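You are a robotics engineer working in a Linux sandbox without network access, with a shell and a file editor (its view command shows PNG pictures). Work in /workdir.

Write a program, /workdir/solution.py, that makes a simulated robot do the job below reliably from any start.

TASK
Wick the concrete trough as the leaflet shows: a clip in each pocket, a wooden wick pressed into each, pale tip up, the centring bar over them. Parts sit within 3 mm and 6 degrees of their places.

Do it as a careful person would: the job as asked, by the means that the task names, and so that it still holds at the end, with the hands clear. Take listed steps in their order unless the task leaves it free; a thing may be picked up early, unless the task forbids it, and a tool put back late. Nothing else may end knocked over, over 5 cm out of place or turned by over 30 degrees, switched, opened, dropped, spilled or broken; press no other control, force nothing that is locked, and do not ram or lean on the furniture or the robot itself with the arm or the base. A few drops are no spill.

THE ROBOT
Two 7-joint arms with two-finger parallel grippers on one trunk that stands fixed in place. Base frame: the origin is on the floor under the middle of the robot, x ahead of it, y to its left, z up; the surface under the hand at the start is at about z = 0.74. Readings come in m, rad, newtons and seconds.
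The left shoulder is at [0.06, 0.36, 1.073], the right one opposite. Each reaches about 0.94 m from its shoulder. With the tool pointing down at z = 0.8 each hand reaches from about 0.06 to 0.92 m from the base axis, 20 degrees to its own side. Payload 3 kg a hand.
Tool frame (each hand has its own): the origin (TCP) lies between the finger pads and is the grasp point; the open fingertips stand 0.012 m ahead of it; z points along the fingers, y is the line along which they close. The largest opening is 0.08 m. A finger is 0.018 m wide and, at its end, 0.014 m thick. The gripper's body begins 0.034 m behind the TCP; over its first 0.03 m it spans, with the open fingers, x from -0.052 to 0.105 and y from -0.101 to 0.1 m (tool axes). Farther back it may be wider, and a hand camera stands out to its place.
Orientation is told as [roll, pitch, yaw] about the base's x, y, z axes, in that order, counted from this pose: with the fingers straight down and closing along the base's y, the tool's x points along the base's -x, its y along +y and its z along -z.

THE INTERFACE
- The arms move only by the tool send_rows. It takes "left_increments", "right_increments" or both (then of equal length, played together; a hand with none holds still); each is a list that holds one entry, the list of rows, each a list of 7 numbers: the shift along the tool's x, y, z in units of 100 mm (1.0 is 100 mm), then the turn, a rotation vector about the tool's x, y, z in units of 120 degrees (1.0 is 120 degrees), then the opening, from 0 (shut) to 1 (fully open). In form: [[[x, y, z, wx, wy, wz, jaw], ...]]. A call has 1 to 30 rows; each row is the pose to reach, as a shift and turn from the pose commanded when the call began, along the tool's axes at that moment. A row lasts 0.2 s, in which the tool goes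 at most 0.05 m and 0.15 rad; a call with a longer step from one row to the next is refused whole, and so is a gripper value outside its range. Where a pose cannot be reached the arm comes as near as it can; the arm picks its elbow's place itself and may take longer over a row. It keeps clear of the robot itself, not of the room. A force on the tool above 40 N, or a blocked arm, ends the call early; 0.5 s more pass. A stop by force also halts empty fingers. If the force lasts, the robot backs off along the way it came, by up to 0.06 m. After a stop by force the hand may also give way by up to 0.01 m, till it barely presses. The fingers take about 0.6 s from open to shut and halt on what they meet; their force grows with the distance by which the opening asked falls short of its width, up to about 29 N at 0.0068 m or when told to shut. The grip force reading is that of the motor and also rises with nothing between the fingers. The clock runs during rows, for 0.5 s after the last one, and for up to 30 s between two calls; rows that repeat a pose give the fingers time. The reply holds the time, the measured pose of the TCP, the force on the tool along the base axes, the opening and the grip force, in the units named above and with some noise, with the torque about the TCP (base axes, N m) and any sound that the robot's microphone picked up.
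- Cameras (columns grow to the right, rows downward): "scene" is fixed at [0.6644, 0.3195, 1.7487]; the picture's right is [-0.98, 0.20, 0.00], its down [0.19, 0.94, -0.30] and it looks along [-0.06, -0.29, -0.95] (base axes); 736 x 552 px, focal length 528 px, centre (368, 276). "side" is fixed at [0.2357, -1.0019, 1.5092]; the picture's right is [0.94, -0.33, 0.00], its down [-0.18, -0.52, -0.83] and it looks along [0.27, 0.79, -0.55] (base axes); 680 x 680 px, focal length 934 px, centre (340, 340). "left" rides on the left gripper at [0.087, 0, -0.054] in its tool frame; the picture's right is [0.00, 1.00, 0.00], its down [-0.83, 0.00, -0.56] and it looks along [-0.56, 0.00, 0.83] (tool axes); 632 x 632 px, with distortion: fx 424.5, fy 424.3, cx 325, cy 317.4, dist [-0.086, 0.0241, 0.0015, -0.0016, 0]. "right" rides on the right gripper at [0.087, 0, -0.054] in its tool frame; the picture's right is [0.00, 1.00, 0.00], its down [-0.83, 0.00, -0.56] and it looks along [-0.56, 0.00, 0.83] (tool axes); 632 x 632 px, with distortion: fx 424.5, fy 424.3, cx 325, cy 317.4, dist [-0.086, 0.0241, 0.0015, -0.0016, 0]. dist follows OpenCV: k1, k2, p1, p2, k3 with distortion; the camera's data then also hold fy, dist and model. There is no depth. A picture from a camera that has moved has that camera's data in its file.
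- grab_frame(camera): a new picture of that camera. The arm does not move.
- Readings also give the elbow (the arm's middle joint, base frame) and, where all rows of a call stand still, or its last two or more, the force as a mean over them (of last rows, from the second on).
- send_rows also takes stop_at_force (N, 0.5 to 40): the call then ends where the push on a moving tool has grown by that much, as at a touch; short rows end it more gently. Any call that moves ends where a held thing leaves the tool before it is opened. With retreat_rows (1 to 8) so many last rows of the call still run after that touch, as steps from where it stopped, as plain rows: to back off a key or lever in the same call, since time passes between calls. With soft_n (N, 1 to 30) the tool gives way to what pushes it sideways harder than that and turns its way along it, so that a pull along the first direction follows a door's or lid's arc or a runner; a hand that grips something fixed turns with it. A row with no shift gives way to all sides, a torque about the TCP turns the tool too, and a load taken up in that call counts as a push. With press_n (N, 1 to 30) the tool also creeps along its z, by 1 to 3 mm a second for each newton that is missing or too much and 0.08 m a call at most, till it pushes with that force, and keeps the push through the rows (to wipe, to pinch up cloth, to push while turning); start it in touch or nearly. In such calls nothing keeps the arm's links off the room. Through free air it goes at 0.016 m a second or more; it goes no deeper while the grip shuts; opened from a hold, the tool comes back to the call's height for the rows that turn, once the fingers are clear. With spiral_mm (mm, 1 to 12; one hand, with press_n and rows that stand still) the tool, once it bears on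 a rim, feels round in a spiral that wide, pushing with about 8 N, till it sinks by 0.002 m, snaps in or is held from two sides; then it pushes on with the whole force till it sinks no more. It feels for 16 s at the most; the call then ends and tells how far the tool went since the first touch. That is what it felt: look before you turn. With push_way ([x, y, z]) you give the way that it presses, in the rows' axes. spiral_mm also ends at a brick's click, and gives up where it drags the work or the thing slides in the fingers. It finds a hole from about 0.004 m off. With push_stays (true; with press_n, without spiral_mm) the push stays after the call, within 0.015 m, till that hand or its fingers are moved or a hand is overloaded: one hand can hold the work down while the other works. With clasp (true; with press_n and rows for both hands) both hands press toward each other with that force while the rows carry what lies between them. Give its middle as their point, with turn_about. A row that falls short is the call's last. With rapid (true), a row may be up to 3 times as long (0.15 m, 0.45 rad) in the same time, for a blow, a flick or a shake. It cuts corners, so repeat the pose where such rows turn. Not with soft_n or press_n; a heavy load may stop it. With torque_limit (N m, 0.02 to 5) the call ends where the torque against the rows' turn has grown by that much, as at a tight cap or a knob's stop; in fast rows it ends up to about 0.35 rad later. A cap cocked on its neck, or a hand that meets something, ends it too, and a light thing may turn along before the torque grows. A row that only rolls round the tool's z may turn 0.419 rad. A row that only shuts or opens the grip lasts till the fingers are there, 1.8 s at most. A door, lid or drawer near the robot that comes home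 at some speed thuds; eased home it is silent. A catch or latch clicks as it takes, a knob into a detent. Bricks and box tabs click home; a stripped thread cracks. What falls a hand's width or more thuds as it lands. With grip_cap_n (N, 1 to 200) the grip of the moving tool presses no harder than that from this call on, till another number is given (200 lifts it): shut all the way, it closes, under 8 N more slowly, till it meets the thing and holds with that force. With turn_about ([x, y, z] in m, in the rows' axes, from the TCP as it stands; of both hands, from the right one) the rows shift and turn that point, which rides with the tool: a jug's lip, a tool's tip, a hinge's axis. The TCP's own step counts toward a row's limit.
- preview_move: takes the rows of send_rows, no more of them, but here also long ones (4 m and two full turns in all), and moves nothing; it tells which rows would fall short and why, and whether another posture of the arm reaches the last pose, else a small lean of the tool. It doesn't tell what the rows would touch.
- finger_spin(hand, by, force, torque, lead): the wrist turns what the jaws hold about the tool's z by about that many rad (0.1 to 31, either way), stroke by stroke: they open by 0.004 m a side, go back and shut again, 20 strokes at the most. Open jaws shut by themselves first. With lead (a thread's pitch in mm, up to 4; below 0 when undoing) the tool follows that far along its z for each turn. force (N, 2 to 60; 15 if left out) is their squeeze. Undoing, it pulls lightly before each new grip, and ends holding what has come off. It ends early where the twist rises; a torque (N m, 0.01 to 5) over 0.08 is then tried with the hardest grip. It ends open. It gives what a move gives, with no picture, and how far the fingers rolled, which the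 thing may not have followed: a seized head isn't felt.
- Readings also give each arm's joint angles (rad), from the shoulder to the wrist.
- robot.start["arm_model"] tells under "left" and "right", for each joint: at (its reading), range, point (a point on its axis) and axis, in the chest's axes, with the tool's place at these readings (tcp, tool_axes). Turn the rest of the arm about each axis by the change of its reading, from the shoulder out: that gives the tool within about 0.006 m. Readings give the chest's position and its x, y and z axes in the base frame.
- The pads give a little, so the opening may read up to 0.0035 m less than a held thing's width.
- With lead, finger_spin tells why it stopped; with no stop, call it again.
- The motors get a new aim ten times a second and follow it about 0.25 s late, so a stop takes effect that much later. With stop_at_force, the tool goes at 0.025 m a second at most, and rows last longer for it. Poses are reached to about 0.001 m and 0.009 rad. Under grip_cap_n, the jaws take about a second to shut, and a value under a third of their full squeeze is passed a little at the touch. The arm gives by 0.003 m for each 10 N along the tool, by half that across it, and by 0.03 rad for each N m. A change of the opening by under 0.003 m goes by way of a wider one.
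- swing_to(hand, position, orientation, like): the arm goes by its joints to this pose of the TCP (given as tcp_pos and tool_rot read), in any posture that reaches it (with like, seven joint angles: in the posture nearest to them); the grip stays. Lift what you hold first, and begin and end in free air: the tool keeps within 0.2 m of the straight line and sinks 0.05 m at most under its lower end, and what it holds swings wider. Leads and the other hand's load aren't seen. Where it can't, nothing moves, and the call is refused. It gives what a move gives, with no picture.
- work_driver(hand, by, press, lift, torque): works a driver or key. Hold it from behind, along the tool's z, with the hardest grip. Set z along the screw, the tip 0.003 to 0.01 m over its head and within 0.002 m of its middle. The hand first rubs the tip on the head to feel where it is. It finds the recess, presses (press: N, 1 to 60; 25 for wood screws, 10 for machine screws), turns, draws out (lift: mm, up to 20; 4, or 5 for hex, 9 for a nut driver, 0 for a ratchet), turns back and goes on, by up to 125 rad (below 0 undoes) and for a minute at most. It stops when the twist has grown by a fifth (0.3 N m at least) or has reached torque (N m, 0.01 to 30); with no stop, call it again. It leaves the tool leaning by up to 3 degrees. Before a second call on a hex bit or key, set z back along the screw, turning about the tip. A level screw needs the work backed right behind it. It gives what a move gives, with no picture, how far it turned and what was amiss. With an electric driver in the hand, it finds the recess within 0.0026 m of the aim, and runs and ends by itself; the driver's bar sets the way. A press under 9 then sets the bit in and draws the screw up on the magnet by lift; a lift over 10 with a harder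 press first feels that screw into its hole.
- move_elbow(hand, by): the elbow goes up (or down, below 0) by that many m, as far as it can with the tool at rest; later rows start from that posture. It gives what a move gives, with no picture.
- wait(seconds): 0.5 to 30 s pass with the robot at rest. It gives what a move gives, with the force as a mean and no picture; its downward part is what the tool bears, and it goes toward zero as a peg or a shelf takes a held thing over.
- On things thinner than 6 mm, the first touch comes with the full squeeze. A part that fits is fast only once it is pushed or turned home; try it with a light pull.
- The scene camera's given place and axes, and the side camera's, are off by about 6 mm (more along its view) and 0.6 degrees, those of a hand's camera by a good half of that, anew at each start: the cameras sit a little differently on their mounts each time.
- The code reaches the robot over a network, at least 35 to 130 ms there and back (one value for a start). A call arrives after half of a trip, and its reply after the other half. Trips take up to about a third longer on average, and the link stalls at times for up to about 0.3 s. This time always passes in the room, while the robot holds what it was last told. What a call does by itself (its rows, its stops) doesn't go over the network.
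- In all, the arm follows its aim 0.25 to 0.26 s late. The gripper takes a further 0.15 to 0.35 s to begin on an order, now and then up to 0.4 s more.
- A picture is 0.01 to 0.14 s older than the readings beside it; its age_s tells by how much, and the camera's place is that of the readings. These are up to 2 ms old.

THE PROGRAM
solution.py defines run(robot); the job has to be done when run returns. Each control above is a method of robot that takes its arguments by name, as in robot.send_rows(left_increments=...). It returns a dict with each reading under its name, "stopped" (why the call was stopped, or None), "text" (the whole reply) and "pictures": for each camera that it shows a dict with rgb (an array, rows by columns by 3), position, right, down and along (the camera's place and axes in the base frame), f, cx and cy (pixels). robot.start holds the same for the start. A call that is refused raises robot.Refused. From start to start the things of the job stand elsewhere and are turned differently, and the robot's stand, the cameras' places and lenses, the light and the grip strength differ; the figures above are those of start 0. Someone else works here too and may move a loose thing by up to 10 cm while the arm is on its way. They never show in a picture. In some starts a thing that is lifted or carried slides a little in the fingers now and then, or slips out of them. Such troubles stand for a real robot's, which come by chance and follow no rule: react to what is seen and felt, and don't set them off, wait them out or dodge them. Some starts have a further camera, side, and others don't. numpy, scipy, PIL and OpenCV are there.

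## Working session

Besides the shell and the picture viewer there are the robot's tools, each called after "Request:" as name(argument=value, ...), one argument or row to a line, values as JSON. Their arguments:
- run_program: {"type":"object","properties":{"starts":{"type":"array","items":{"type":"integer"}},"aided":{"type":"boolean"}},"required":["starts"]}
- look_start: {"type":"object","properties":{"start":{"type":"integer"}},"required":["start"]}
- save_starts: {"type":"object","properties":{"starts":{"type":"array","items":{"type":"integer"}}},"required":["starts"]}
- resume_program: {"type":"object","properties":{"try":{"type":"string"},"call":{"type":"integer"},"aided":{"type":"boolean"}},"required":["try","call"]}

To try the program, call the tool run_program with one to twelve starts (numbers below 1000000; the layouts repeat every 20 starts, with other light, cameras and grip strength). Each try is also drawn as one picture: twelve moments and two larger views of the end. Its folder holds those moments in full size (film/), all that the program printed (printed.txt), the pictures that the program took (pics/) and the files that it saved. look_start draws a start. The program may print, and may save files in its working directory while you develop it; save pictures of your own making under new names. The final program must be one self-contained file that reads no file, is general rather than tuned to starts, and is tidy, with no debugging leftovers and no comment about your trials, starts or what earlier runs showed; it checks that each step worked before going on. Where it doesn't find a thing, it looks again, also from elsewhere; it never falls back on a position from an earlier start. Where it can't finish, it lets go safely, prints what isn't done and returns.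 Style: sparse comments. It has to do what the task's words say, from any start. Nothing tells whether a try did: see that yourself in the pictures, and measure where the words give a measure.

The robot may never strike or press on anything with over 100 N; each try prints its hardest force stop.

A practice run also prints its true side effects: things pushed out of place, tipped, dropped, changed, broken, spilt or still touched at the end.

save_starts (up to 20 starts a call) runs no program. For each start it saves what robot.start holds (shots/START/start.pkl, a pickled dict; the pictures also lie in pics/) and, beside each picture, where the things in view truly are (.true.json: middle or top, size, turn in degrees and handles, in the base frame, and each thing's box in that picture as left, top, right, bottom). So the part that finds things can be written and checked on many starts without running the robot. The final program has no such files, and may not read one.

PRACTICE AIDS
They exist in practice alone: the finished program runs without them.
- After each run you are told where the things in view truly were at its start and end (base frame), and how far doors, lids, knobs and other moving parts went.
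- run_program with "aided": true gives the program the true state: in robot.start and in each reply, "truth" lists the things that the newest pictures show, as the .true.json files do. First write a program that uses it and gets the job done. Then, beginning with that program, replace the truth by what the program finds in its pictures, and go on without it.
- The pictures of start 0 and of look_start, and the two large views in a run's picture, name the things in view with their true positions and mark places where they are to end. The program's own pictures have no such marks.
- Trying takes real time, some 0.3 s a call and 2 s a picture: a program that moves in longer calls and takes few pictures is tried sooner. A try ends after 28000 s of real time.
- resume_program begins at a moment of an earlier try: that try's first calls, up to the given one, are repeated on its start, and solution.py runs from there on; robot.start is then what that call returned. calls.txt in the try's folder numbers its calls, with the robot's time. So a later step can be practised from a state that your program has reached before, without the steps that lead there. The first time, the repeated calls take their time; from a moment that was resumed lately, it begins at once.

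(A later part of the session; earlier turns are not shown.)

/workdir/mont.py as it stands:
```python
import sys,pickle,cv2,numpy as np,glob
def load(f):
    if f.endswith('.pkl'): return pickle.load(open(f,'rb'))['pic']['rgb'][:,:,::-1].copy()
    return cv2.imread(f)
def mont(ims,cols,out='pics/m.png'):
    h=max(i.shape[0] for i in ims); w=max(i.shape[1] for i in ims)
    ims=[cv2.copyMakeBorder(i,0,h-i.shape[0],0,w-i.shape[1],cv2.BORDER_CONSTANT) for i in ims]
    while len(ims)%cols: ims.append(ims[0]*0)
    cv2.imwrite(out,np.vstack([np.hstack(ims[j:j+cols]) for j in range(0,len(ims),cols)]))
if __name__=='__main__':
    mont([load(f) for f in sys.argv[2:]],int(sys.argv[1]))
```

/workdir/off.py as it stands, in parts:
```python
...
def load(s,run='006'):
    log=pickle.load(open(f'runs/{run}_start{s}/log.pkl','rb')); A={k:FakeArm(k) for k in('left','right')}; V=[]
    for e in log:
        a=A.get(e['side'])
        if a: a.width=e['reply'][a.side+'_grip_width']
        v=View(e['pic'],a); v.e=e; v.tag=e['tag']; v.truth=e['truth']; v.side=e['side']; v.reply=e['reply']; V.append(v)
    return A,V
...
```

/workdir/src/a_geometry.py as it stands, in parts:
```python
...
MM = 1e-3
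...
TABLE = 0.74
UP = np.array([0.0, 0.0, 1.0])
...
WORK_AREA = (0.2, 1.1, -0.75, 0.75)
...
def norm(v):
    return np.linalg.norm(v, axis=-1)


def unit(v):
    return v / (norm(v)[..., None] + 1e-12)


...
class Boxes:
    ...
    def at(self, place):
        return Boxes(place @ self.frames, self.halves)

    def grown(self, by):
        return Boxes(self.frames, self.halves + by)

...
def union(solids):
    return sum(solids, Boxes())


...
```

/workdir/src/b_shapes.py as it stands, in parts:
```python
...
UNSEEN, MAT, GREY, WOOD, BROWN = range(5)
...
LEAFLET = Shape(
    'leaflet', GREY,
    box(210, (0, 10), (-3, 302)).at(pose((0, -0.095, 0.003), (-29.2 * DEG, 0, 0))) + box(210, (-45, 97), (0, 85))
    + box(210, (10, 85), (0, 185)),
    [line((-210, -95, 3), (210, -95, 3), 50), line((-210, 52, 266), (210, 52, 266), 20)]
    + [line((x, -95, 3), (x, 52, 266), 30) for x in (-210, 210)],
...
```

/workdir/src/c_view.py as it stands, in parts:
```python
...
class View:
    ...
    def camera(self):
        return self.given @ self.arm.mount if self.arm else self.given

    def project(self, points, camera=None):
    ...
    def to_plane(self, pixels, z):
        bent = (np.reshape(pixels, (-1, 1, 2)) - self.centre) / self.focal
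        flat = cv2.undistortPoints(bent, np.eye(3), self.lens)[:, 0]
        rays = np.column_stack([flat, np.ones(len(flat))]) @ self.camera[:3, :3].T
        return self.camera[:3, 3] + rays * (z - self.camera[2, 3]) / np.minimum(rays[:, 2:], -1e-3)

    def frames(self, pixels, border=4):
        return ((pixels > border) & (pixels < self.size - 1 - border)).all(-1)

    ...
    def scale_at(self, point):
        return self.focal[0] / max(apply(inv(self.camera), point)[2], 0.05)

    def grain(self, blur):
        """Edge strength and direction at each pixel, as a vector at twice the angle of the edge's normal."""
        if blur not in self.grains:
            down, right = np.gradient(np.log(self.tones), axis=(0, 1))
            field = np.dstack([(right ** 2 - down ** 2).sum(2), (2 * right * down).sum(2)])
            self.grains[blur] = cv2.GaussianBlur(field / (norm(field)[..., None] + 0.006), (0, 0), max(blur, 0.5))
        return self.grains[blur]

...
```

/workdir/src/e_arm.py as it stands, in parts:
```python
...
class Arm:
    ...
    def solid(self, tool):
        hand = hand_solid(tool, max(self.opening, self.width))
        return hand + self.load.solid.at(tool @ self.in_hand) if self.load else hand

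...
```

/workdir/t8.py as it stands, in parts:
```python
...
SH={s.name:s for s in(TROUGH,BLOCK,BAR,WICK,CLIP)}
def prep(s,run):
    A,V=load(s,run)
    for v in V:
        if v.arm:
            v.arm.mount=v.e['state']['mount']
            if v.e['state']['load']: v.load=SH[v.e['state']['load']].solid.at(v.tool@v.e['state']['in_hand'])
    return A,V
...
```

```bash
cd /workdir && grep -v '   \. ' runs/014_start14/log.txt | cut -c1-170 | head -150
```

```text
   0.0 > survey
   2.3 #2 pic 0 right
   4.8 #4 pic 1 right
   7.9 #6 pic 2 right
   9.6 #8 pic 3 left
  12.2 #10 pic 4 left
  15.2 #12 pic 5 left
  15.2 > calibrate right
  22.6 #14 pic 6 right
  25.8 #16 pic 7 right
  28.6 #18 pic 8 right
  31.1 #20 pic 9 right
  34.3 #22 pic 10 right
  34.3 > calibrate left
  43.5 #25 pic 11 left
  46.6 #27 pic 12 left
  49.5 #29 pic 13 left
  52.1 #31 pic 14 left
  55.2 #33 pic 15 left
  55.2 > fetch clip
  65.7 #36 pic 16 left
  68.6 #38 pic 17 left
  71.3 #40 pic 18 left
  71.3   found clip [616.31  -8.19 750.36] tilt 1 like 0.69 sup 0.77 1s [-0.31 -0.81  0.64  0.  ]
  71.3 > collect clip 
  71.3 #41 preview right hand would fall short: row 2, 3, 4, 5 (row 2: the arm would meet the other arm; short by 0.103 m and 0.052 rad; no clear posture reaches the last
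  71.3 #42 preview right hand would fall short: row 2, 3, 4, 5 (row 2: the arm would meet the other arm; short by 0.103 m and 0.052 rad; another posture of the arm reache
  71.3 #43 preview right hand would fall short: row 2, 3, 4, 5 (row 2: the arm would meet the other arm; short by 0.103 m and 0.052 rad; another posture of the arm reache
  71.3 #44 preview right hand would fall short: row 2, 3, 4, 5, 6, 7 (row 2: the arm would meet the other arm; short by 0.103 m and 0.052 rad; another posture of the arm 
  71.3 #45 preview right hand would fall short: row 2, 3, 4, 5, 6, 7 (row 2: the arm would meet the other arm; short by 0.103 m and 0.052 rad; another posture of the arm 
  71.3 #46 preview right hand would fall short: row 2, 3, 4, 5, 6, 7 (row 2: the arm would meet the other arm; short by 0.103 m and 0.052 rad; no clear posture reaches th
  71.3 #47 preview right hand would fall short: row 2, 3, 4, 5 (row 2: the arm would meet the other arm; short by 0.11 m and 0.052 rad; no clear posture reaches the last 
  71.3 #48 preview right hand would fall short: row 2, 3, 4, 5 (row 2: the arm would meet the other arm; short by 0.11 m and 0.052 rad; no clear posture reaches the last 
  71.3 #49 preview right hand would fall short: row 2, 3, 4, 5 (row 2: the arm would meet the other arm; short by 0.11 m and 0.052 rad; another posture of the arm reaches
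  71.3 #50 preview right hand would fall short: row 2, 3, 4, 5, 6, 7, 8 (row 2: the arm would meet the other arm; short by 0.11 m and 0.052 rad; another posture of the ar
  71.3 #51 preview right hand would fall short: row 2, 3, 4, 5, 6, 7, 8 (row 2: the arm would meet the other arm; short by 0.11 m and 0.052 rad; another posture of the ar
  71.3 #52 preview right hand would fall short: row 2, 3, 4, 5, 6, 7, 8 (row 2: the arm would meet the other arm; short by 0.11 m and 0.052 rad; another posture of the ar
  71.3 #53 preview right hand would fall short: row 2, 3, 4, 5 (row 2: the arm would meet the other arm; short by 0.11 m and 0.052 rad; no clear posture reaches the last 
  71.3 #54 preview right hand would fall short: row 2, 3, 4, 5 (row 2: the arm would meet the other arm; short by 0.11 m and 0.052 rad; another posture of the arm reaches
  71.3 #55 preview right hand would fall short: row 2, 3, 4, 5 (row 2: the arm would meet the other arm; short by 0.11 m and 0.052 rad; another posture of the arm reaches
  71.3 #56 preview right hand would fall short: row 2, 3, 4, 5, 6, 7, 8 (row 2: the arm would meet the other arm; short by 0.11 m and 0.052 rad; another posture of the ar
  71.3 #57 preview right hand would fall short: row 2, 3, 4, 5, 6, 7, 8 (row 2: the arm would meet the other arm; short by 0.11 m and 0.052 rad; no clear posture reaches 
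  71.3 #58 preview right hand would fall short: row 2, 3, 4, 5, 6, 7, 8 (row 2: the arm would meet the other arm; short by 0.11 m and 0.052 rad; no clear posture reaches 
  71.3 #59 preview every row is in reach
  71.3   plan 0s left w6/19 [ 0.   0.  21.5] lean 1>0 tilt 0 [466.2  117.54 747.3 ] works
  71.3 > take clip  
  78.8 #62 pic 19 left
  82.5 #64 pic 20 left
  89.7 > deliver left
  89.7   plan 0s left w6/19 [ 0.34  0.   20.82] lean 0>0 tilt 0 [466.2  117.54 747.3 ] works
  89.7 > insert left 
  93.5 #72 pic 21 left
  93.5   meas trough [ 0.01  0.1  -1.38 -0.01 -0.02 -0.01] sup 0.85
  93.5   load clip change [-0.6   0.21  0.92  1.23  0.2  -0.1 ] sup 1.00 [-0.54 -1.07  0.83  0.74]
  97.7 #74 pic 22 left
  97.7   meas trough [-0.14  0.02  0.43  0.01 -0.04 -0.05] sup 0.50
  97.7   load clip change [-0.17  0.04  0.1   0.15  0.08  0.06] sup 0.97 [-0.18 -0.67  1.12  0.61]
 101.8 > press_home left  
 111.8 > inspect
 116.5 #82 pic 23 left
 119.4 #84 pic 24 left
 122.1 #86 pic 25 left
 122.1   meas trough [ 1.62  0.13 -0.03  0.02  0.05  0.37] sup 0.97
 122.1   seen clip [-0.15 -0.51  0.66 -0.03  1.76  0.75] sup 0.68 like 0.60
 122.1 > fetch clip
 126.5 #88 pic 26 left
 129.5 #90 pic 27 left
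 132.1 #92 pic 28 left
 132.1   found clip None
 132.1 !  Setback('the clip is not where it was')
 132.1 > fetch clip
 137.2 #94 pic 29 left
 141.9 #96 pic 30 left
 144.6 #98 pic 31 left
 144.6   found clip [576.57 310.6  750.42] tilt 3 like 0.72 sup 0.73 2s [-0.57 -0.6   0.58  0.  ]
 144.6 > collect clip 
 144.6   plan 0s left w6/19 [ 0.   0.  21.5] lean 3>0 tilt 0 [587.62 133.76 746.32] works
 144.6 > take clip  
 148.9 #101 pic 32 left
 152.6 #103 pic 33 left
 159.8 > deliver left
 159.8   plan 0s left w6/19 [-0.1  -0.   20.93] lean 2>0 tilt 0 [587.62 133.76 746.32] works
 159.8 > insert left 
 164.7 #110 pic 34 left
 164.7   meas trough [-0.06  0.32 -0.2  -0.02  0.03 -0.  ] sup 1.00
 164.7   load clip change [ 1.54 -0.47 -1.72 -0.5  -0.66 -0.22] sup 0.81 [-2.41 -1.11  1.93  1.05]
 169.0 #112 pic 35 left
 169.0   meas trough [ 0.29  0.03  0.19  0.01  0.06 -0.02] sup 0.86
 169.0   load clip change [-1.41 -0.09  1.3  -0.25 -0.33  0.09] sup 0.81 [-0.65 -0.8   1.24  1.07]
 172.9 > press_home left  
 179.3 > inspect
 187.5 #121 pic 36 left
 190.4 #123 pic 37 left
 193.0 #125 pic 38 left
 193.0   meas trough [-0.24 -0.27 -0.07 -0.01 -0.08  0.01] sup 0.97
 193.0   seen clip [ 0.49 -0.5   0.9   0.14  0.06  0.38] sup 0.78 like 0.66
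 193.0   seen clip [-0.15  0.42  0.23  0.76  0.84 -0.25] sup 0.80 like 0.50
 193.0 > fetch clip
 197.6 #127 pic 39 left
 200.4 #129 pic 40 left
 203.1 #131 pic 41 left
 203.1   found clip None
 203.1 !  Setback('the clip is not where it was')
 203.1 > fetch clip
 207.9 #133 pic 42 left
 212.6 #135 pic 43 left
 215.2 #137 pic 44 left
 215.2   found clip [431.45 409.36 750.42] tilt 1 like 0.73 sup 0.81 2s [-0.45 -1.36  0.58  0.  ]
 215.2 > collect clip 
 215.2   plan 0s left w6/19 [ 0.   0.  21.5] lean 1>0 tilt 0 [526.21 125.19 746.24] works
 215.2 > take clip  
 220.2 #140 pic 45 left
 223.8 #142 pic 46 left
 231.0 > deliver left
 231.0   plan 0s left w6/19 [ 0.2   0.   21.25] lean 1>0 tilt 0 [526.21 125.19 746.24] works
 231.0 > insert left 
 238.5 #150 pic 47 left
 238.5   meas trough [-0.13  0.22 -0.05 -0.    0.05 -0.02] sup 0.78
 238.5   load clip change [ 0.15  0.11  0.25  0.96 -0.34 -0.05] sup 1.00 [ 0.09 -0.27  0.43 -0.03]
 242.7 #152 pic 48 left
 242.7   meas trough [ 0.06  0.02  0.03  0.01 -0.01 -0.12] sup 0.80
 242.7   load clip change [ 0.61  0.03 -0.68  0.09  0.38  0.09] sup 0.95 [-1.08 -1.27  1.58  0.81]
 246.3 > press_home left  
 254.3 > inspect
 262.6 #161 pic 49 left
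 265.4 #163 pic 50 left
 268.1 #165 pic 51 left
 268.1   meas trough [ 0.   -0.25  0.   -0.01 -0.08  0.12] sup 0.96
 268.1   seen clip [-0.17 -0.33 -0.11 -0.49  1.13  0.18] sup 0.61 like 0.42
 268.1   seen clip [ 0.01  0.29  0.34  0.55  0.63 -0.24] sup 0.83 like 0.52
 268.1   seen clip [0.28 0.63 1.13 1.42 0.75 0.14] sup 0.77 like 0.63
 268.1 > fetch wick
 268.1 > fetch_from_block
 275.8 #168 pic 52 right
 275.8   meas wick block [-0.19  0.28 -1.13 -0.01 -0.   -0.06] sup 1.00
 275.8   seen wick [-0.09 -0.34  0.5   1.84  0.09  0.17] sup 0.93 like 0.83
 275.8   seen wick [ 0.09  0.01  0.07  2.06 -0.21  0.24] sup 0.70 like 0.66
 275.8   seen wick [ 0.06  0.11 -0.16  1.91 -0.29 -0.3 ] sup 0.67 like 0.64
 275.8   plan 0s right w1/14 [ 0.  0. 52.] lean 0>0 tilt 0 [587.7  133.67 751.18] works
 275.8 > take wick  
 280.4 #171 pic 53 right
 280.4   meas wick block [-0.04 -0.11  0.02  0.01  0.01 -0.01] sup 0.93
 281.9 #173 pic 54 right
 281.9   meas wick block [-0.12  0.04  0.02 -0.    0.01  0.02] sup 1.00
 289.7 > deliver right
 289.7   plan 0s right w1/14 [-0.87 -0.   54.62] lean 0>0 tilt 0 [587.7  133.67 751.18] works
 289.7 > insert right 
 297.7 #181 pic 55 right
 297.7   meas trough [ 0.55  0.32 -0.1   0.02  0.04  0.02] sup 0.97
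 297.7   load wick change [ 0.11  0.08  0.17 -0.05  0.14 -0.17] sup 0.79 [-0.67 -1.    1.12 -0.23]
```

```bash
cd /workdir && cat t8.py | head -60; cat show.py; cat sub.py; cat > g1.py <<'EOF'
import pickle, sys, numpy as np
np.set_printoptions(precision=0, suppress=True, linewidth=200)
L = pickle.load(open('runs/%s/log.pkl' % sys.argv[1], 'rb'))
last = None
for i, e in enumerate(L):
    s = ' '.join('%s(%d,%d)' % (k[0], p[0]*1e3, p[1]*1e3) for k, p in sorted(e['loose'], key=lambda a: a[1][1]))
    key = len(e['loose'])
    if key != last: print(i, e['tag'], s)
    last = key
EOF
python g1.py 014_start14; python g1.py 014_start9
```

```text
from off import *
exec(open('src/f_bench.py').read())
def six(p): return np.r_[p[:3, 3] / MM, rotvec(p) / DEG]
SH={s.name:s for s in(TROUGH,BLOCK,BAR,WICK,CLIP)}
def prep(s,run):
    A,V=load(s,run)
    for v in V:
        if v.arm:
            v.arm.mount=v.e['state']['mount']
            if v.e['state']['load']: v.load=SH[v.e['state']['load']].solid.at(v.tool@v.e['state']['in_hand'])
    return A,V
if __name__=='__main__':
  for s in (2,16):
    A,V=prep(s,'009')
    ins=[v for v in V if v.tag=='inspect']
    T=fit(TROUGH,levelled(ins[2].e['places']['trough']),ins[:3])
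    b=Bench(); b.places[TROUGH]=T
    for i,v in enumerate(V[:56]):
        if v.tag=='deliver' and v.e['state']['load']=='wick':
            cover=union(box(12,3.6,(5,22)).at(b.seat(CLIP,k)) for k in PLACES)+v.load.grown(1.5*MM)
            out=[]
            for dx in(-1.5,1.5):
                p=fit(TROUGH,levelled(T@pose((dx*MM,0,0))),[v],cover=cover); out.append(six(inv(T)@p)[:3])
            print(s,i,*out,'%.2f'%support(TROUGH,p,[v],cover,1.5))
    groups=[('empty',[v for v in V if 'calib' in v.tag and v.side==ins[0].side][::2]),('clips',ins[:3])]+([('wicks',ins[3:6])] if len(ins)>3 else [])
    for name,g in groups:
        T=fit(TROUGH,levelled(T),g); b.places[TROUGH]=T
        for k in PLACES:
            cov=TROUGH.solid.at(T); wc=union(WICK.solid.at(b.seat(WICK,j)) for j in PLACES) if name=='wicks' else Boxes()
            c=fit(CLIP,b.seat(CLIP,k),g,slack(1,1,1,1,1,2),(4,3,2,2),cov+wc)
            cc=cov+CLIP.solid.at(c)
            w=best_fit(WICK,[b.seat(WICK,k)@pose(turn=(r*DEG,p*DEG,0)) for r in(-3,0,3) for p in(-4,0,4)],g,slack(1,.5,2,2,3,2),cc)
            print(name,k,six(inv(b.seat(CLIP,k))@c),'%.2f'%support(CLIP,c,g,cov+wc),np.array([support(CLIP,c,[v],cov+wc) for v in g]),'W',six(inv(b.seat(WICK,k))@w),'%.2f'%support(WICK,w,g,cc),[int(wick_shows(w,v,cc)) for v in g])
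# show.py run start size cols idx...   : logged pictures with the places known then
from off import *
A,V=load(sys.argv[2],sys.argv[1]); sz=int(sys.argv[3]); ims=[]
SH={s.name:s for s in(TROUGH,BLOCK,BAR,WICK,HELD_CLIP)}
for i in sys.argv[5:]:
    v=V[int(i)]; it=[(SH[k],p) for k,p in v.e['places'].items() if k in SH]
    if v.arm:
        v.arm.mount=v.e['state']['mount']
        if v.e['state']['load']: it.append((SH[v.e['state']['load']],v.tool@v.e['state']['in_hand']))
    im=draw(v,it,sz/v.size[0],gain=1.25); cv2.putText(im,f'{i} {v.tag}',(2,14),0,.5,(0,255,255)); ims.append(im)
mont(ims,int(sys.argv[4]))
def sub(f,a,b,n=1):
    s=open(f).read(); assert a in s,(f,a); open(f,'w').write(s.replace(a,b) if n==0 else s.replace(a,b,n))
def cut(f,a,b,new):
    s=open(f).read(); i=s.index(a); j=s.index(b,i+1) if b else len(s); open(f,'w').write(s[:i]+new+s[j:])
0 survey 
16 fetch c(616,-9) c(576,310) c(431,409)
17 fetch c(615,-7) c(475,44) c(576,310) c(431,409)
21 deliver/insert c(488,43) c(576,310) c(431,409)
22 deliver/insert c(576,310) c(431,409)
24 inspect c(441,171) c(359,176) c(576,310) c(431,409)
25 inspect c(359,176) c(576,310) c(431,409)
27 fetch c(576,310) c(431,409)
34 deliver/insert c(431,409)
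37 inspect c(444,172) c(359,176) c(431,409)
38 inspect c(359,176) c(431,409)
40 fetch c(431,409)
47 deliver/insert 
50 inspect c(440,171) c(358,173)
51 inspect c(358,173)
55 deliver/insert c(429,-254) c(358,173)
59 inspect c(429,-254)
77 fetch/collect/take 
0 survey 
16 fetch c(669,257) c(522,315) c(611,326)
21 deliver/insert c(522,315) c(608,327)
24 inspect c(469,93) c(522,315) c(608,327)
29 fetch c(522,315) c(608,327)
34 deliver/insert c(606,321)
44 deliver/insert 
```

```bash
cd /workdir && grep -n '!' runs/014_start9/log.txt; awk '/> fetch centring/{f=1} f' runs/014_start9/log.txt | cut -c1-190 | grep -v ' pic ' | head -110
```

```text
93: 138.6 !  Setback('the clip is not where it was')
353: 410.5 !  Slip('the centring bar slipped out of the fingers')
356: 411.3 !  Setback('the right arm did not get there')
385: 476.4 !  Setback('the centring bar is not where it was')
 388.6 > fetch centring bar
 393.7 #224   . l 16 [ 401.   621.6 1099.8] w79.8 e2.3,1.8,-0.1   
 397.3 #225   . r 15 [ 385.9 -140.5  914.2] w80.2 e1.1,-0.6,0.1   
 397.3   meas centring bar [ 0.16 -0.55  0.95  0.01  0.02 -0.03] sup 0.97
 397.3 > collect centring bar 
 397.3 #227 preview left hand would fall short: row 2, 3, 4 (row 2: the arm would meet the other arm; short by 0.089 m and 0.122 rad; another posture of the arm reaches the last pose)
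 397.3 #228 preview left hand would fall short: row 2, 3, 4, 5 (row 2: the arm would meet the other arm; short by 0.089 m and 0.122 rad; another posture of the arm reaches the last pose)
 397.3   plan 0s right w28/40 [ 0.   0.  15.5] lean 0>0 tilt 0 [572.66 114.24 776.13] works
 397.3 > take centring bar  
 399.6 #230   . r 7 [ 391.4 -133.5  843.5] w39.8 e-1.0,-0.8,0.0   
 403.3 #232   . r 15 [ 392.3 -133.2  776.1] w39.8 e0.2,-0.2,-0.4  stop=5  
 405.7 #234   . r 8 [ 391.7 -133.1  757.2] w39.8 e-0.4,-0.1,0.9  stop=5  
 407.4 #235   . r 3 [ 391.7 -133.1  757.1] w27.3 e-0.3,-0.1,0.6  grip=200  
 408.6 #236   . r 3 [ 391.7 -133.1  757.1] w27.3 e-0.3,-0.1,0.6  grip=200  
 410.5 #237   . r 7 [ 391.8 -132.9  782.3] w0.0 e-0.2,0.1,0.8  stop=10  
 410.5 !  Slip('the centring bar slipped out of the fingers')
 410.5 > inspect
 411.3 #238   . r 4 [ 391.3 -133.3  782.9] w0.0 e-0.7,-0.3,-60.5  STOP the held thing left the  
 411.3 !  Setback('the right arm did not get there')
 411.3 > inspect
 412.7 #239   . r 4 [ 391.8 -134.2  843.1] w0.0 e0.5,-0.9,-0.3   
 416.3 #240   . r 12 [575.6 118.7 907.1] w79.9 e1.6,-0.2,-1.0   
 419.0 #242   . r 10 [570.8 118.  906.5] w79.9 e2.0,-0.2,-1.6   
 421.5 #244   . r 9 [568.5 113.3 906.4] w79.9 e1.4,-0.9,-1.9   
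 421.5   meas trough [ 0.42 -0.1   1.56  0.01 -0.02 -0.3 ] sup 0.89
 421.5   seen wick [-0.15  0.26 -0.03  0.24  0.14 -0.64] sup 0.87 like 0.68
 421.5   seen wick [-0.15 -0.08 -0.28 -0.05  0.07 -0.09] sup 0.87 like 0.73
 421.5   seen wick [-0.27 -0.03 -0.05  0.04  0.23  1.18] sup 0.89 like 0.69
 421.5 > fetch centring bar
 421.5 > search centring bar 
 427.4 #246   . r 17 [562.3  81.  978.7] w79.9 e0.8,0.2,-1.9   
 430.1 #248   . r 10 [594.7  85.7 978.2] w79.9 e1.5,-0.1,-2.1   
 432.7 #250   . r 9 [609.8 114.  977.8] w79.9 e2.0,-0.0,-2.5   
 432.7   found centring bar [432.54 -55.66 786.07] tilt 130 like 0.47 sup 0.66 7s [-51.54 -74.34 -38.07   0.  ]
 432.7 > collect centring bar 
 432.7   plan 0s None
 432.7   plan 36s right w28/40 [-31.   0.  13.] lean 22>0 tilt 130 [440.   -86.51 846.47] 
 432.7 > take centring bar  
 473.2 #253   . r 13 [526.3  28.7 907.2] w40.0 e1.2,-0.8,-2.6   
 476.4 #254   . r 13 [456.5 -43.  848.5] w40.0 e1.1,-0.7,-1.6   
 476.4 !  Setback('the centring bar is not where it was')
 476.4 > fetch centring bar
 476.4 > search centring bar 
 479.6 #256   . r 12 [421.7 -89.  979.2] w80.1 e1.4,0.6,-0.9   
 482.3 #258   . r 10 [454.7 -84.3 979.5] w80.1 e1.5,-0.1,-0.7   
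 484.9 #260   . r 9 [468.4 -55.2 979.5] w80.1 e0.7,0.6,-0.8   
 484.9   found centring bar [ 381.81 -129.4   749.45] tilt 0 like 1.08 sup 1.00 10s [-0.81 -0.6  -1.45  0.  ]
 484.9 > collect centring bar 
 484.9 #262 preview left hand would fall short: row 2, 3, 4, 5 (row 2: the arm would meet the other arm; short by 0.179 m and 0.244 rad; another posture of the arm reaches the last pose)
 484.9 #263 preview left hand would fall short: row 2, 3, 4, 5, 6, 7 (row 2: the arm would meet the other arm; short by 0.179 m and 0.244 rad; another posture of the arm reaches the last pos
 484.9   plan 0s right w28/40 [ 0.   0.  15.5] lean 0>0 tilt 0 [572.24 114.1  777.69] works
 484.9 > take centring bar  
 498.2 #265   . r 16 [ 382.3 -129.6  842.8] w39.9 e0.7,-0.3,-0.8   
 502.0 #267   . r 15 [ 381.6 -131.   775.8] w39.9 e0.3,-0.7,-0.6  stop=5  
 504.3 #269   . r 8 [ 381.3 -130.7  755.5] w39.9 e-0.2,-0.3,-0.8  stop=5  
 505.9 #270   . r 3 [ 381.2 -130.7  755.5] w27.1 e-0.2,-0.3,-0.6  grip=200  
 507.0 #271   . r 3 [ 381.3 -130.7  755.5] w27.1 e-0.1,-0.3,-0.6  grip=200  
 508.9 #272   . r 7 [ 381.3 -130.8  780.6] w27.1 e-0.1,-0.4,-0.5  stop=10  
 508.9 > deliver right
 508.9   plan 0s right w28/40 [-0.38 -0.   14.75] lean 0>0 tilt 0 [572.24 114.1  777.69] works
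 508.9 > insert right 
 512.0 #274   . r 12 [ 381.9 -130.4  874.6] w27.2 e0.5,0.1,-0.0   
 514.8 #275   . r 11 [634.7  53.  873.3] w27.2 e-0.2,0.4,-1.3   
 514.8   meas trough [-0.63 -0.28 -0.06 -0.   -0.06  0.11] sup 0.92
 516.9 #277   . r 7 [572.3 114.2 844.9] w27.2 e0.5,-0.1,-1.8   
 516.9   load centring bar change [-0.27  0.08 -0.08 -0.03 -0.06 -0.07] sup 0.70 [-0.05  0.04 -0.7  -0.06]
 518.5 #279   . r 4 [572.2 114.4 830.8] w27.2 e0.3,0.5,-1.7  stop=5  
 518.5   load centring bar change [ 0.08 -0.01 -0.02 -0.03  0.04 -0.  ] sup 0.75 [-0.01  0.1  -0.45 -0.1 ]
 519.5 #281   . r 1 [572.3 114.4 830.9] w27.2 e0.5,0.2,-1.7   
 525.3 #282   . r 29 [572.7 113.9 793.9] w27.2 e0.9,-0.3,5.6  stop=3 STOP the force on the tool ch 
 525.3 > press_home right  
 526.8 #283   . r 3 [572.7 113.8 794. ] w35.2 e0.0,-0.1,0.1   
 528.7 #284   . r 7 [572.7 113.9 819.2] w35.2 e0.0,0.0,0.3  stop=10  
 528.7 > inspect
 529.9 #285   . r 3 [572.7 114.  844.1] w35.2 e0.0,0.1,0.6   
 532.9 #286   . r 9 [573.9 119.1 910. ] w79.8 e0.2,-0.4,0.4   
 535.6 #288   . r 10 [569.  118.5 909.9] w79.8 e0.0,0.1,0.4   
 538.2 #290   . r 9 [567.5 114.2 909.4] w79.8 e0.6,-0.2,-0.3   
 538.2   meas trough [0.57 0.13 0.26 0.01 0.04 0.04] sup 0.91
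 538.2   seen wick [-0.12  0.21 -0.01  0.12  0.12 -0.38] sup 0.87 like 0.56
 538.2   seen wick [ 0.01  0.62  0.1   0.42  0.05 -0.17] sup 0.92 like 0.64
 538.2   seen wick [-0.13  0.24  0.03  0.14  0.1   0.19] sup 0.84 like 0.58
 538.2   seen centring bar [-0.93  0.7   0.31  0.09  0.08 -0.21] sup 0.99 like 0.99
 538.2 > withdraw
 544.3 #292   . r 21 [ 397.7 -620.9 1102. ] w79.8 e-2.1,-0.8,2.2   
 545.0 #293   . l 1 [ 402.   621.2 1100. ] w79.8 e3.3,1.4,0.1   
 545.0 > report
```

```bash
cd /workdir && cat off.py | head -40; cat > g2.py <<'EOF'
from t8 import *
A,V=prep(sys.argv[2],sys.argv[1]); ims=[]
for i in map(int,sys.argv[3:]):
    v=V[i]; im=np.ascontiguousarray(np.clip(v.rgb*1.2,0,255).astype(np.uint8))
    for k,p in V[i+1].e['loose']:
        u=v.project(np.array(p)); cv2.circle(im,(int(u[0]),int(u[1])),22,(255,0,0),1)
    ims.append(im[:,:,::-1])
cv2.imwrite('pics/m.png',np.hstack(ims))
EOF
python g2.py 014 14 16 23 54
```

```text
# offline helpers
import glob,pickle,sys,time
for f in sorted(glob.glob('src/[a-d]_*.py')): exec(compile(open(f).read(),f,'exec'))
from mont import mont
np.set_printoptions(precision=2,suppress=True,linewidth=170)
STARTS=(1,3,5,7,10,11,13,16,18,19)
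class FakeArm:
    def __init__(s,side): s.side=side; s.width=.08; s.mount=np.eye(4); s.mat_tint=None; s.load=None
def load(s,run='006'):
    log=pickle.load(open(f'runs/{run}_start{s}/log.pkl','rb')); A={k:FakeArm(k) for k in('left','right')}; V=[]
    for e in log:
        a=A.get(e['side'])
        if a: a.width=e['reply'][a.side+'_grip_width']
        v=View(e['pic'],a); v.e=e; v.tag=e['tag']; v.truth=e['truth']; v.side=e['side']; v.reply=e['reply']; V.append(v)
    return A,V
PAL=np.array([(0,0,0),(0,110,0),(200,200,200),(0,180,255),(0,0,200)],np.uint8)
def bgr(v): return np.ascontiguousarray(v.rgb[:,:,::-1]).astype(np.uint8)
def draw(v,items,scale=1,crop=None,cover=Boxes(),gain=1):
    im=cv2.convertScaleAbs(bgr(v),alpha=gain); o=np.zeros(2)
    if crop is not None:
        c,h=crop; o=np.rint(c).astype(int)-h
        im=cv2.getRectSubPix(im,(2*h+1,2*h+1),tuple(float(x) for x in o+h))
    im=cv2.resize(im,None,fx=scale,fy=scale,interpolation=cv2.INTER_CUBIC if scale>1 else cv2.INTER_AREA)
    for i,(sh,p) in enumerate(items):
        if p is None: continue
        for q in v.project(apply(p,visible_edges(sh,p,v,cover)[:,:3])):
            cv2.circle(im,tuple(int(x) for x in np.rint(((q-o+.5)*scale-.5)*16)),12,[(0,0,255),(255,255,0),(255,0,255)][i%3],-1,cv2.LINE_AA,4)
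    return im
def tr(v,name): return [t for t in v.truth if t['name']==name]
```

View /workdir/pics/m.png

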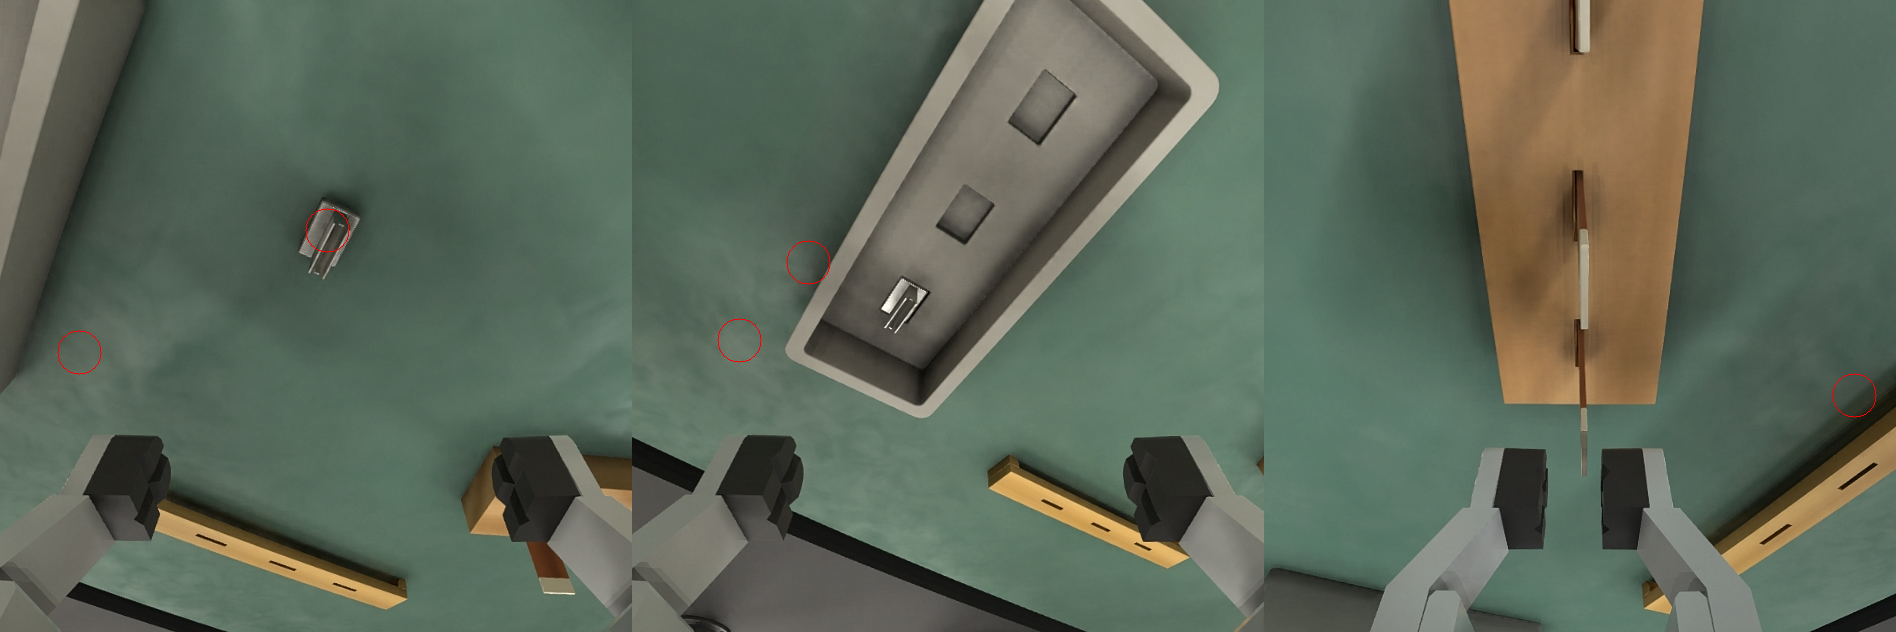

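```bash
cd /workdir && cat > g3.py <<'EOF'
from t8 import *
SH['leaflet']=LEAFLET
def isl(view, cover):
    colours = view.colours(cover)
    labels, count = ndimage.label(ndimage.binary_closing(colours > MAT, iterations=2))
    for number in range(1, count + 1):
        inside = labels == number
        if inside.sum()<20: continue
        pixels = np.argwhere(inside)[:, ::-1]
        point = view.to_plane(pixels.mean(0), TABLE + 0.007)[0] - 0.007 * UP
        area = len(pixels) / (view.scale_at(point) * MM) ** 2
        within = WORK_AREA[0] < point[0] < WORK_AREA[1] and WORK_AREA[2] < point[1] < WORK_AREA[3]
        steep = unit(view.camera[:3, 3] - point)[2] > 0.55
        if 120 < area < 2200 and within and steep and view.frames(pixels, 2).all():
            if (colours[ndimage.binary_dilation(inside, iterations=4) & ~inside] == MAT).mean() > 0.5:
                yield point, area, norm(view.grain(0.8))[inside].mean(), view.scale_at(point)*MM
T=[];Fa=[]
for run,s in [('014',14),('014',9),('013',12),('013',2),('013',4),('013',15)]:
    A,V=prep(s,run)
    for i,v in enumerate(V):
        if not v.arm or len(v.load.halves) or v.camera[2,3]<TABLE+.14: continue
        pl=(V[16] if i<16 else v).e['places']
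        cover=union(SH[k].solid.at(p) for k,p in pl.items()).grown(.005)
        for p,a,g,sc in isl(v,cover):
            d=min([norm(np.array(t['centre'][:2])-p[:2]) for t in v.truth if 'centre' in t and ('clip' in t['name'] or t['name'].endswith('wick'))]+[9])
            (T if d<.025 else Fa).append((g,a,sc,s,i,*(p[:2]*1e3)))
T=np.array(T);Fa=np.array(Fa)
print(len(T),len(Fa)); print(T[np.argsort(T[:,0])[:8]]); print(Fa[np.argsort(-Fa[:,0])[:20]])
EOF
python g3.py
```

```text
236 44
[[   0.18  845.54    2.24   12.     57.    515.64   72.97]
 [   0.2   463.9     2.42    4.     47.    702.4  -174.66]
 [   0.2   504.32    2.28    4.     46.    702.32 -175.15]
 [   0.21  873.86    2.27   12.     49.    546.41 -213.1 ]
 [   0.21  716.06    2.53   12.     53.    543.02 -214.64]
 [   0.21  859.02    2.26   12.     44.    544.56 -215.39]
 [   0.22  802.54    2.13   12.     51.    543.85 -213.54]
 [   0.22  839.25    2.23    2.     45.    700.32 -241.86]]
[[   0.76  170.28    0.94    9.     13.    623.82 -220.53]
 [   0.69  172.32    1.21    2.     43.    804.45  -74.24]
 [   0.69  218.86    0.67    4.      5.    865.19  497.45]
 [   0.67  217.82    0.62    2.      0.    842.12 -211.97]
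 [   0.67  223.88    0.63    2.      0.    824.24 -267.71]
 [   0.65  321.98    0.65   14.      2.    642.43 -196.65]
 [   0.63  133.81    0.68   15.      0.    749.21 -171.63]
 [   0.6   329.16    0.66   14.      2.    674.53 -246.09]
 [   0.6   369.17    0.66   14.      5.    891.06  495.54]
 [   0.58  178.04    0.77   12.     13.    669.25 -249.39]
 [   0.57  968.49    0.6    15.      3.    890.92  445.78]
 [   0.57  502.56    0.8     2.     13.    857.6  -219.82]
 [   0.56  164.32    0.81    4.     13.    708.76 -218.83]
 [   0.55  364.02    1.03    2.      8.    857.76 -183.49]
 [   0.53 2198.68    0.65   15.      5.    879.96  469.32]
 [   0.5   159.5     1.57   12.     56.    540.44  176.17]
 [   0.43  167.99    2.25   12.     55.    393.58  100.59]
 [   0.41  445.34    1.42   12.     52.    515.64 -136.12]
 [   0.35  189.47    1.57   12.     37.    399.08  161.83]
 [   0.33  366.09    1.36   14.     82.    690.43  158.43]]
```

```bash
cd /workdir && cat >> g3.py <<'EOF'
print(np.sort(T[:,0]*T[:,2])[:8]); print(Fa[np.argsort(-Fa[:,0])[20:]][:,[0,2,3,4,5,6]])
EOF
python g3.py | tail -26
```

```text
 [   0.33  366.09    1.36   14.     82.    690.43  158.43]]
[0.28 0.29 0.31 0.31 0.32 0.33 0.33 0.33]
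[[   0.32    1.45   12.     38.    357.68  126.63]
 [   0.3     1.37    9.     91.    701.76  224.82]
 [   0.3     1.38    9.     93.    430.4    23.44]
 [   0.3     1.36   14.     84.    358.34  115.76]
 [   0.29    1.63    4.     55.    662.51    7.15]
 [   0.28    1.74   14.     83.    670.73  165.39]
 [   0.26    1.77    9.     92.    440.15   40.49]
 [   0.26    1.77    9.     92.    681.82  220.55]
 [   0.25    1.74   14.     83.    375.45  124.73]
 [   0.25    1.19   12.     55.    423.1  -148.78]
 [   0.25    1.84   12.     50.    517.9  -147.11]
 [   0.25    1.98   12.     57.    376.63  103.69]
 [   0.25    1.19   12.     57.    409.26 -147.16]
 [   0.23    1.22    2.     54.    781.87   -2.42]
 [   0.23    1.71    2.     55.    749.55   22.14]
 [   0.22    1.63   12.     56.    452.03 -119.83]
 [   0.22    1.68    4.     55.    355.17   62.21]
 [   0.06    1.21   12.     38.    272.25  133.12]
 [   0.05    2.12    2.     39.    798.68 -252.77]
 [   0.05    1.34    2.     38.    384.61   21.64]
 [   0.02    1.64   12.     27.    505.13  207.28]
 [   0.02    1.5    12.     33.    265.31  136.96]
 [   0.02    1.44   12.      6.    244.51   -1.55]
 [   0.02    2.05   12.     22.    286.42  217.22]]
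```

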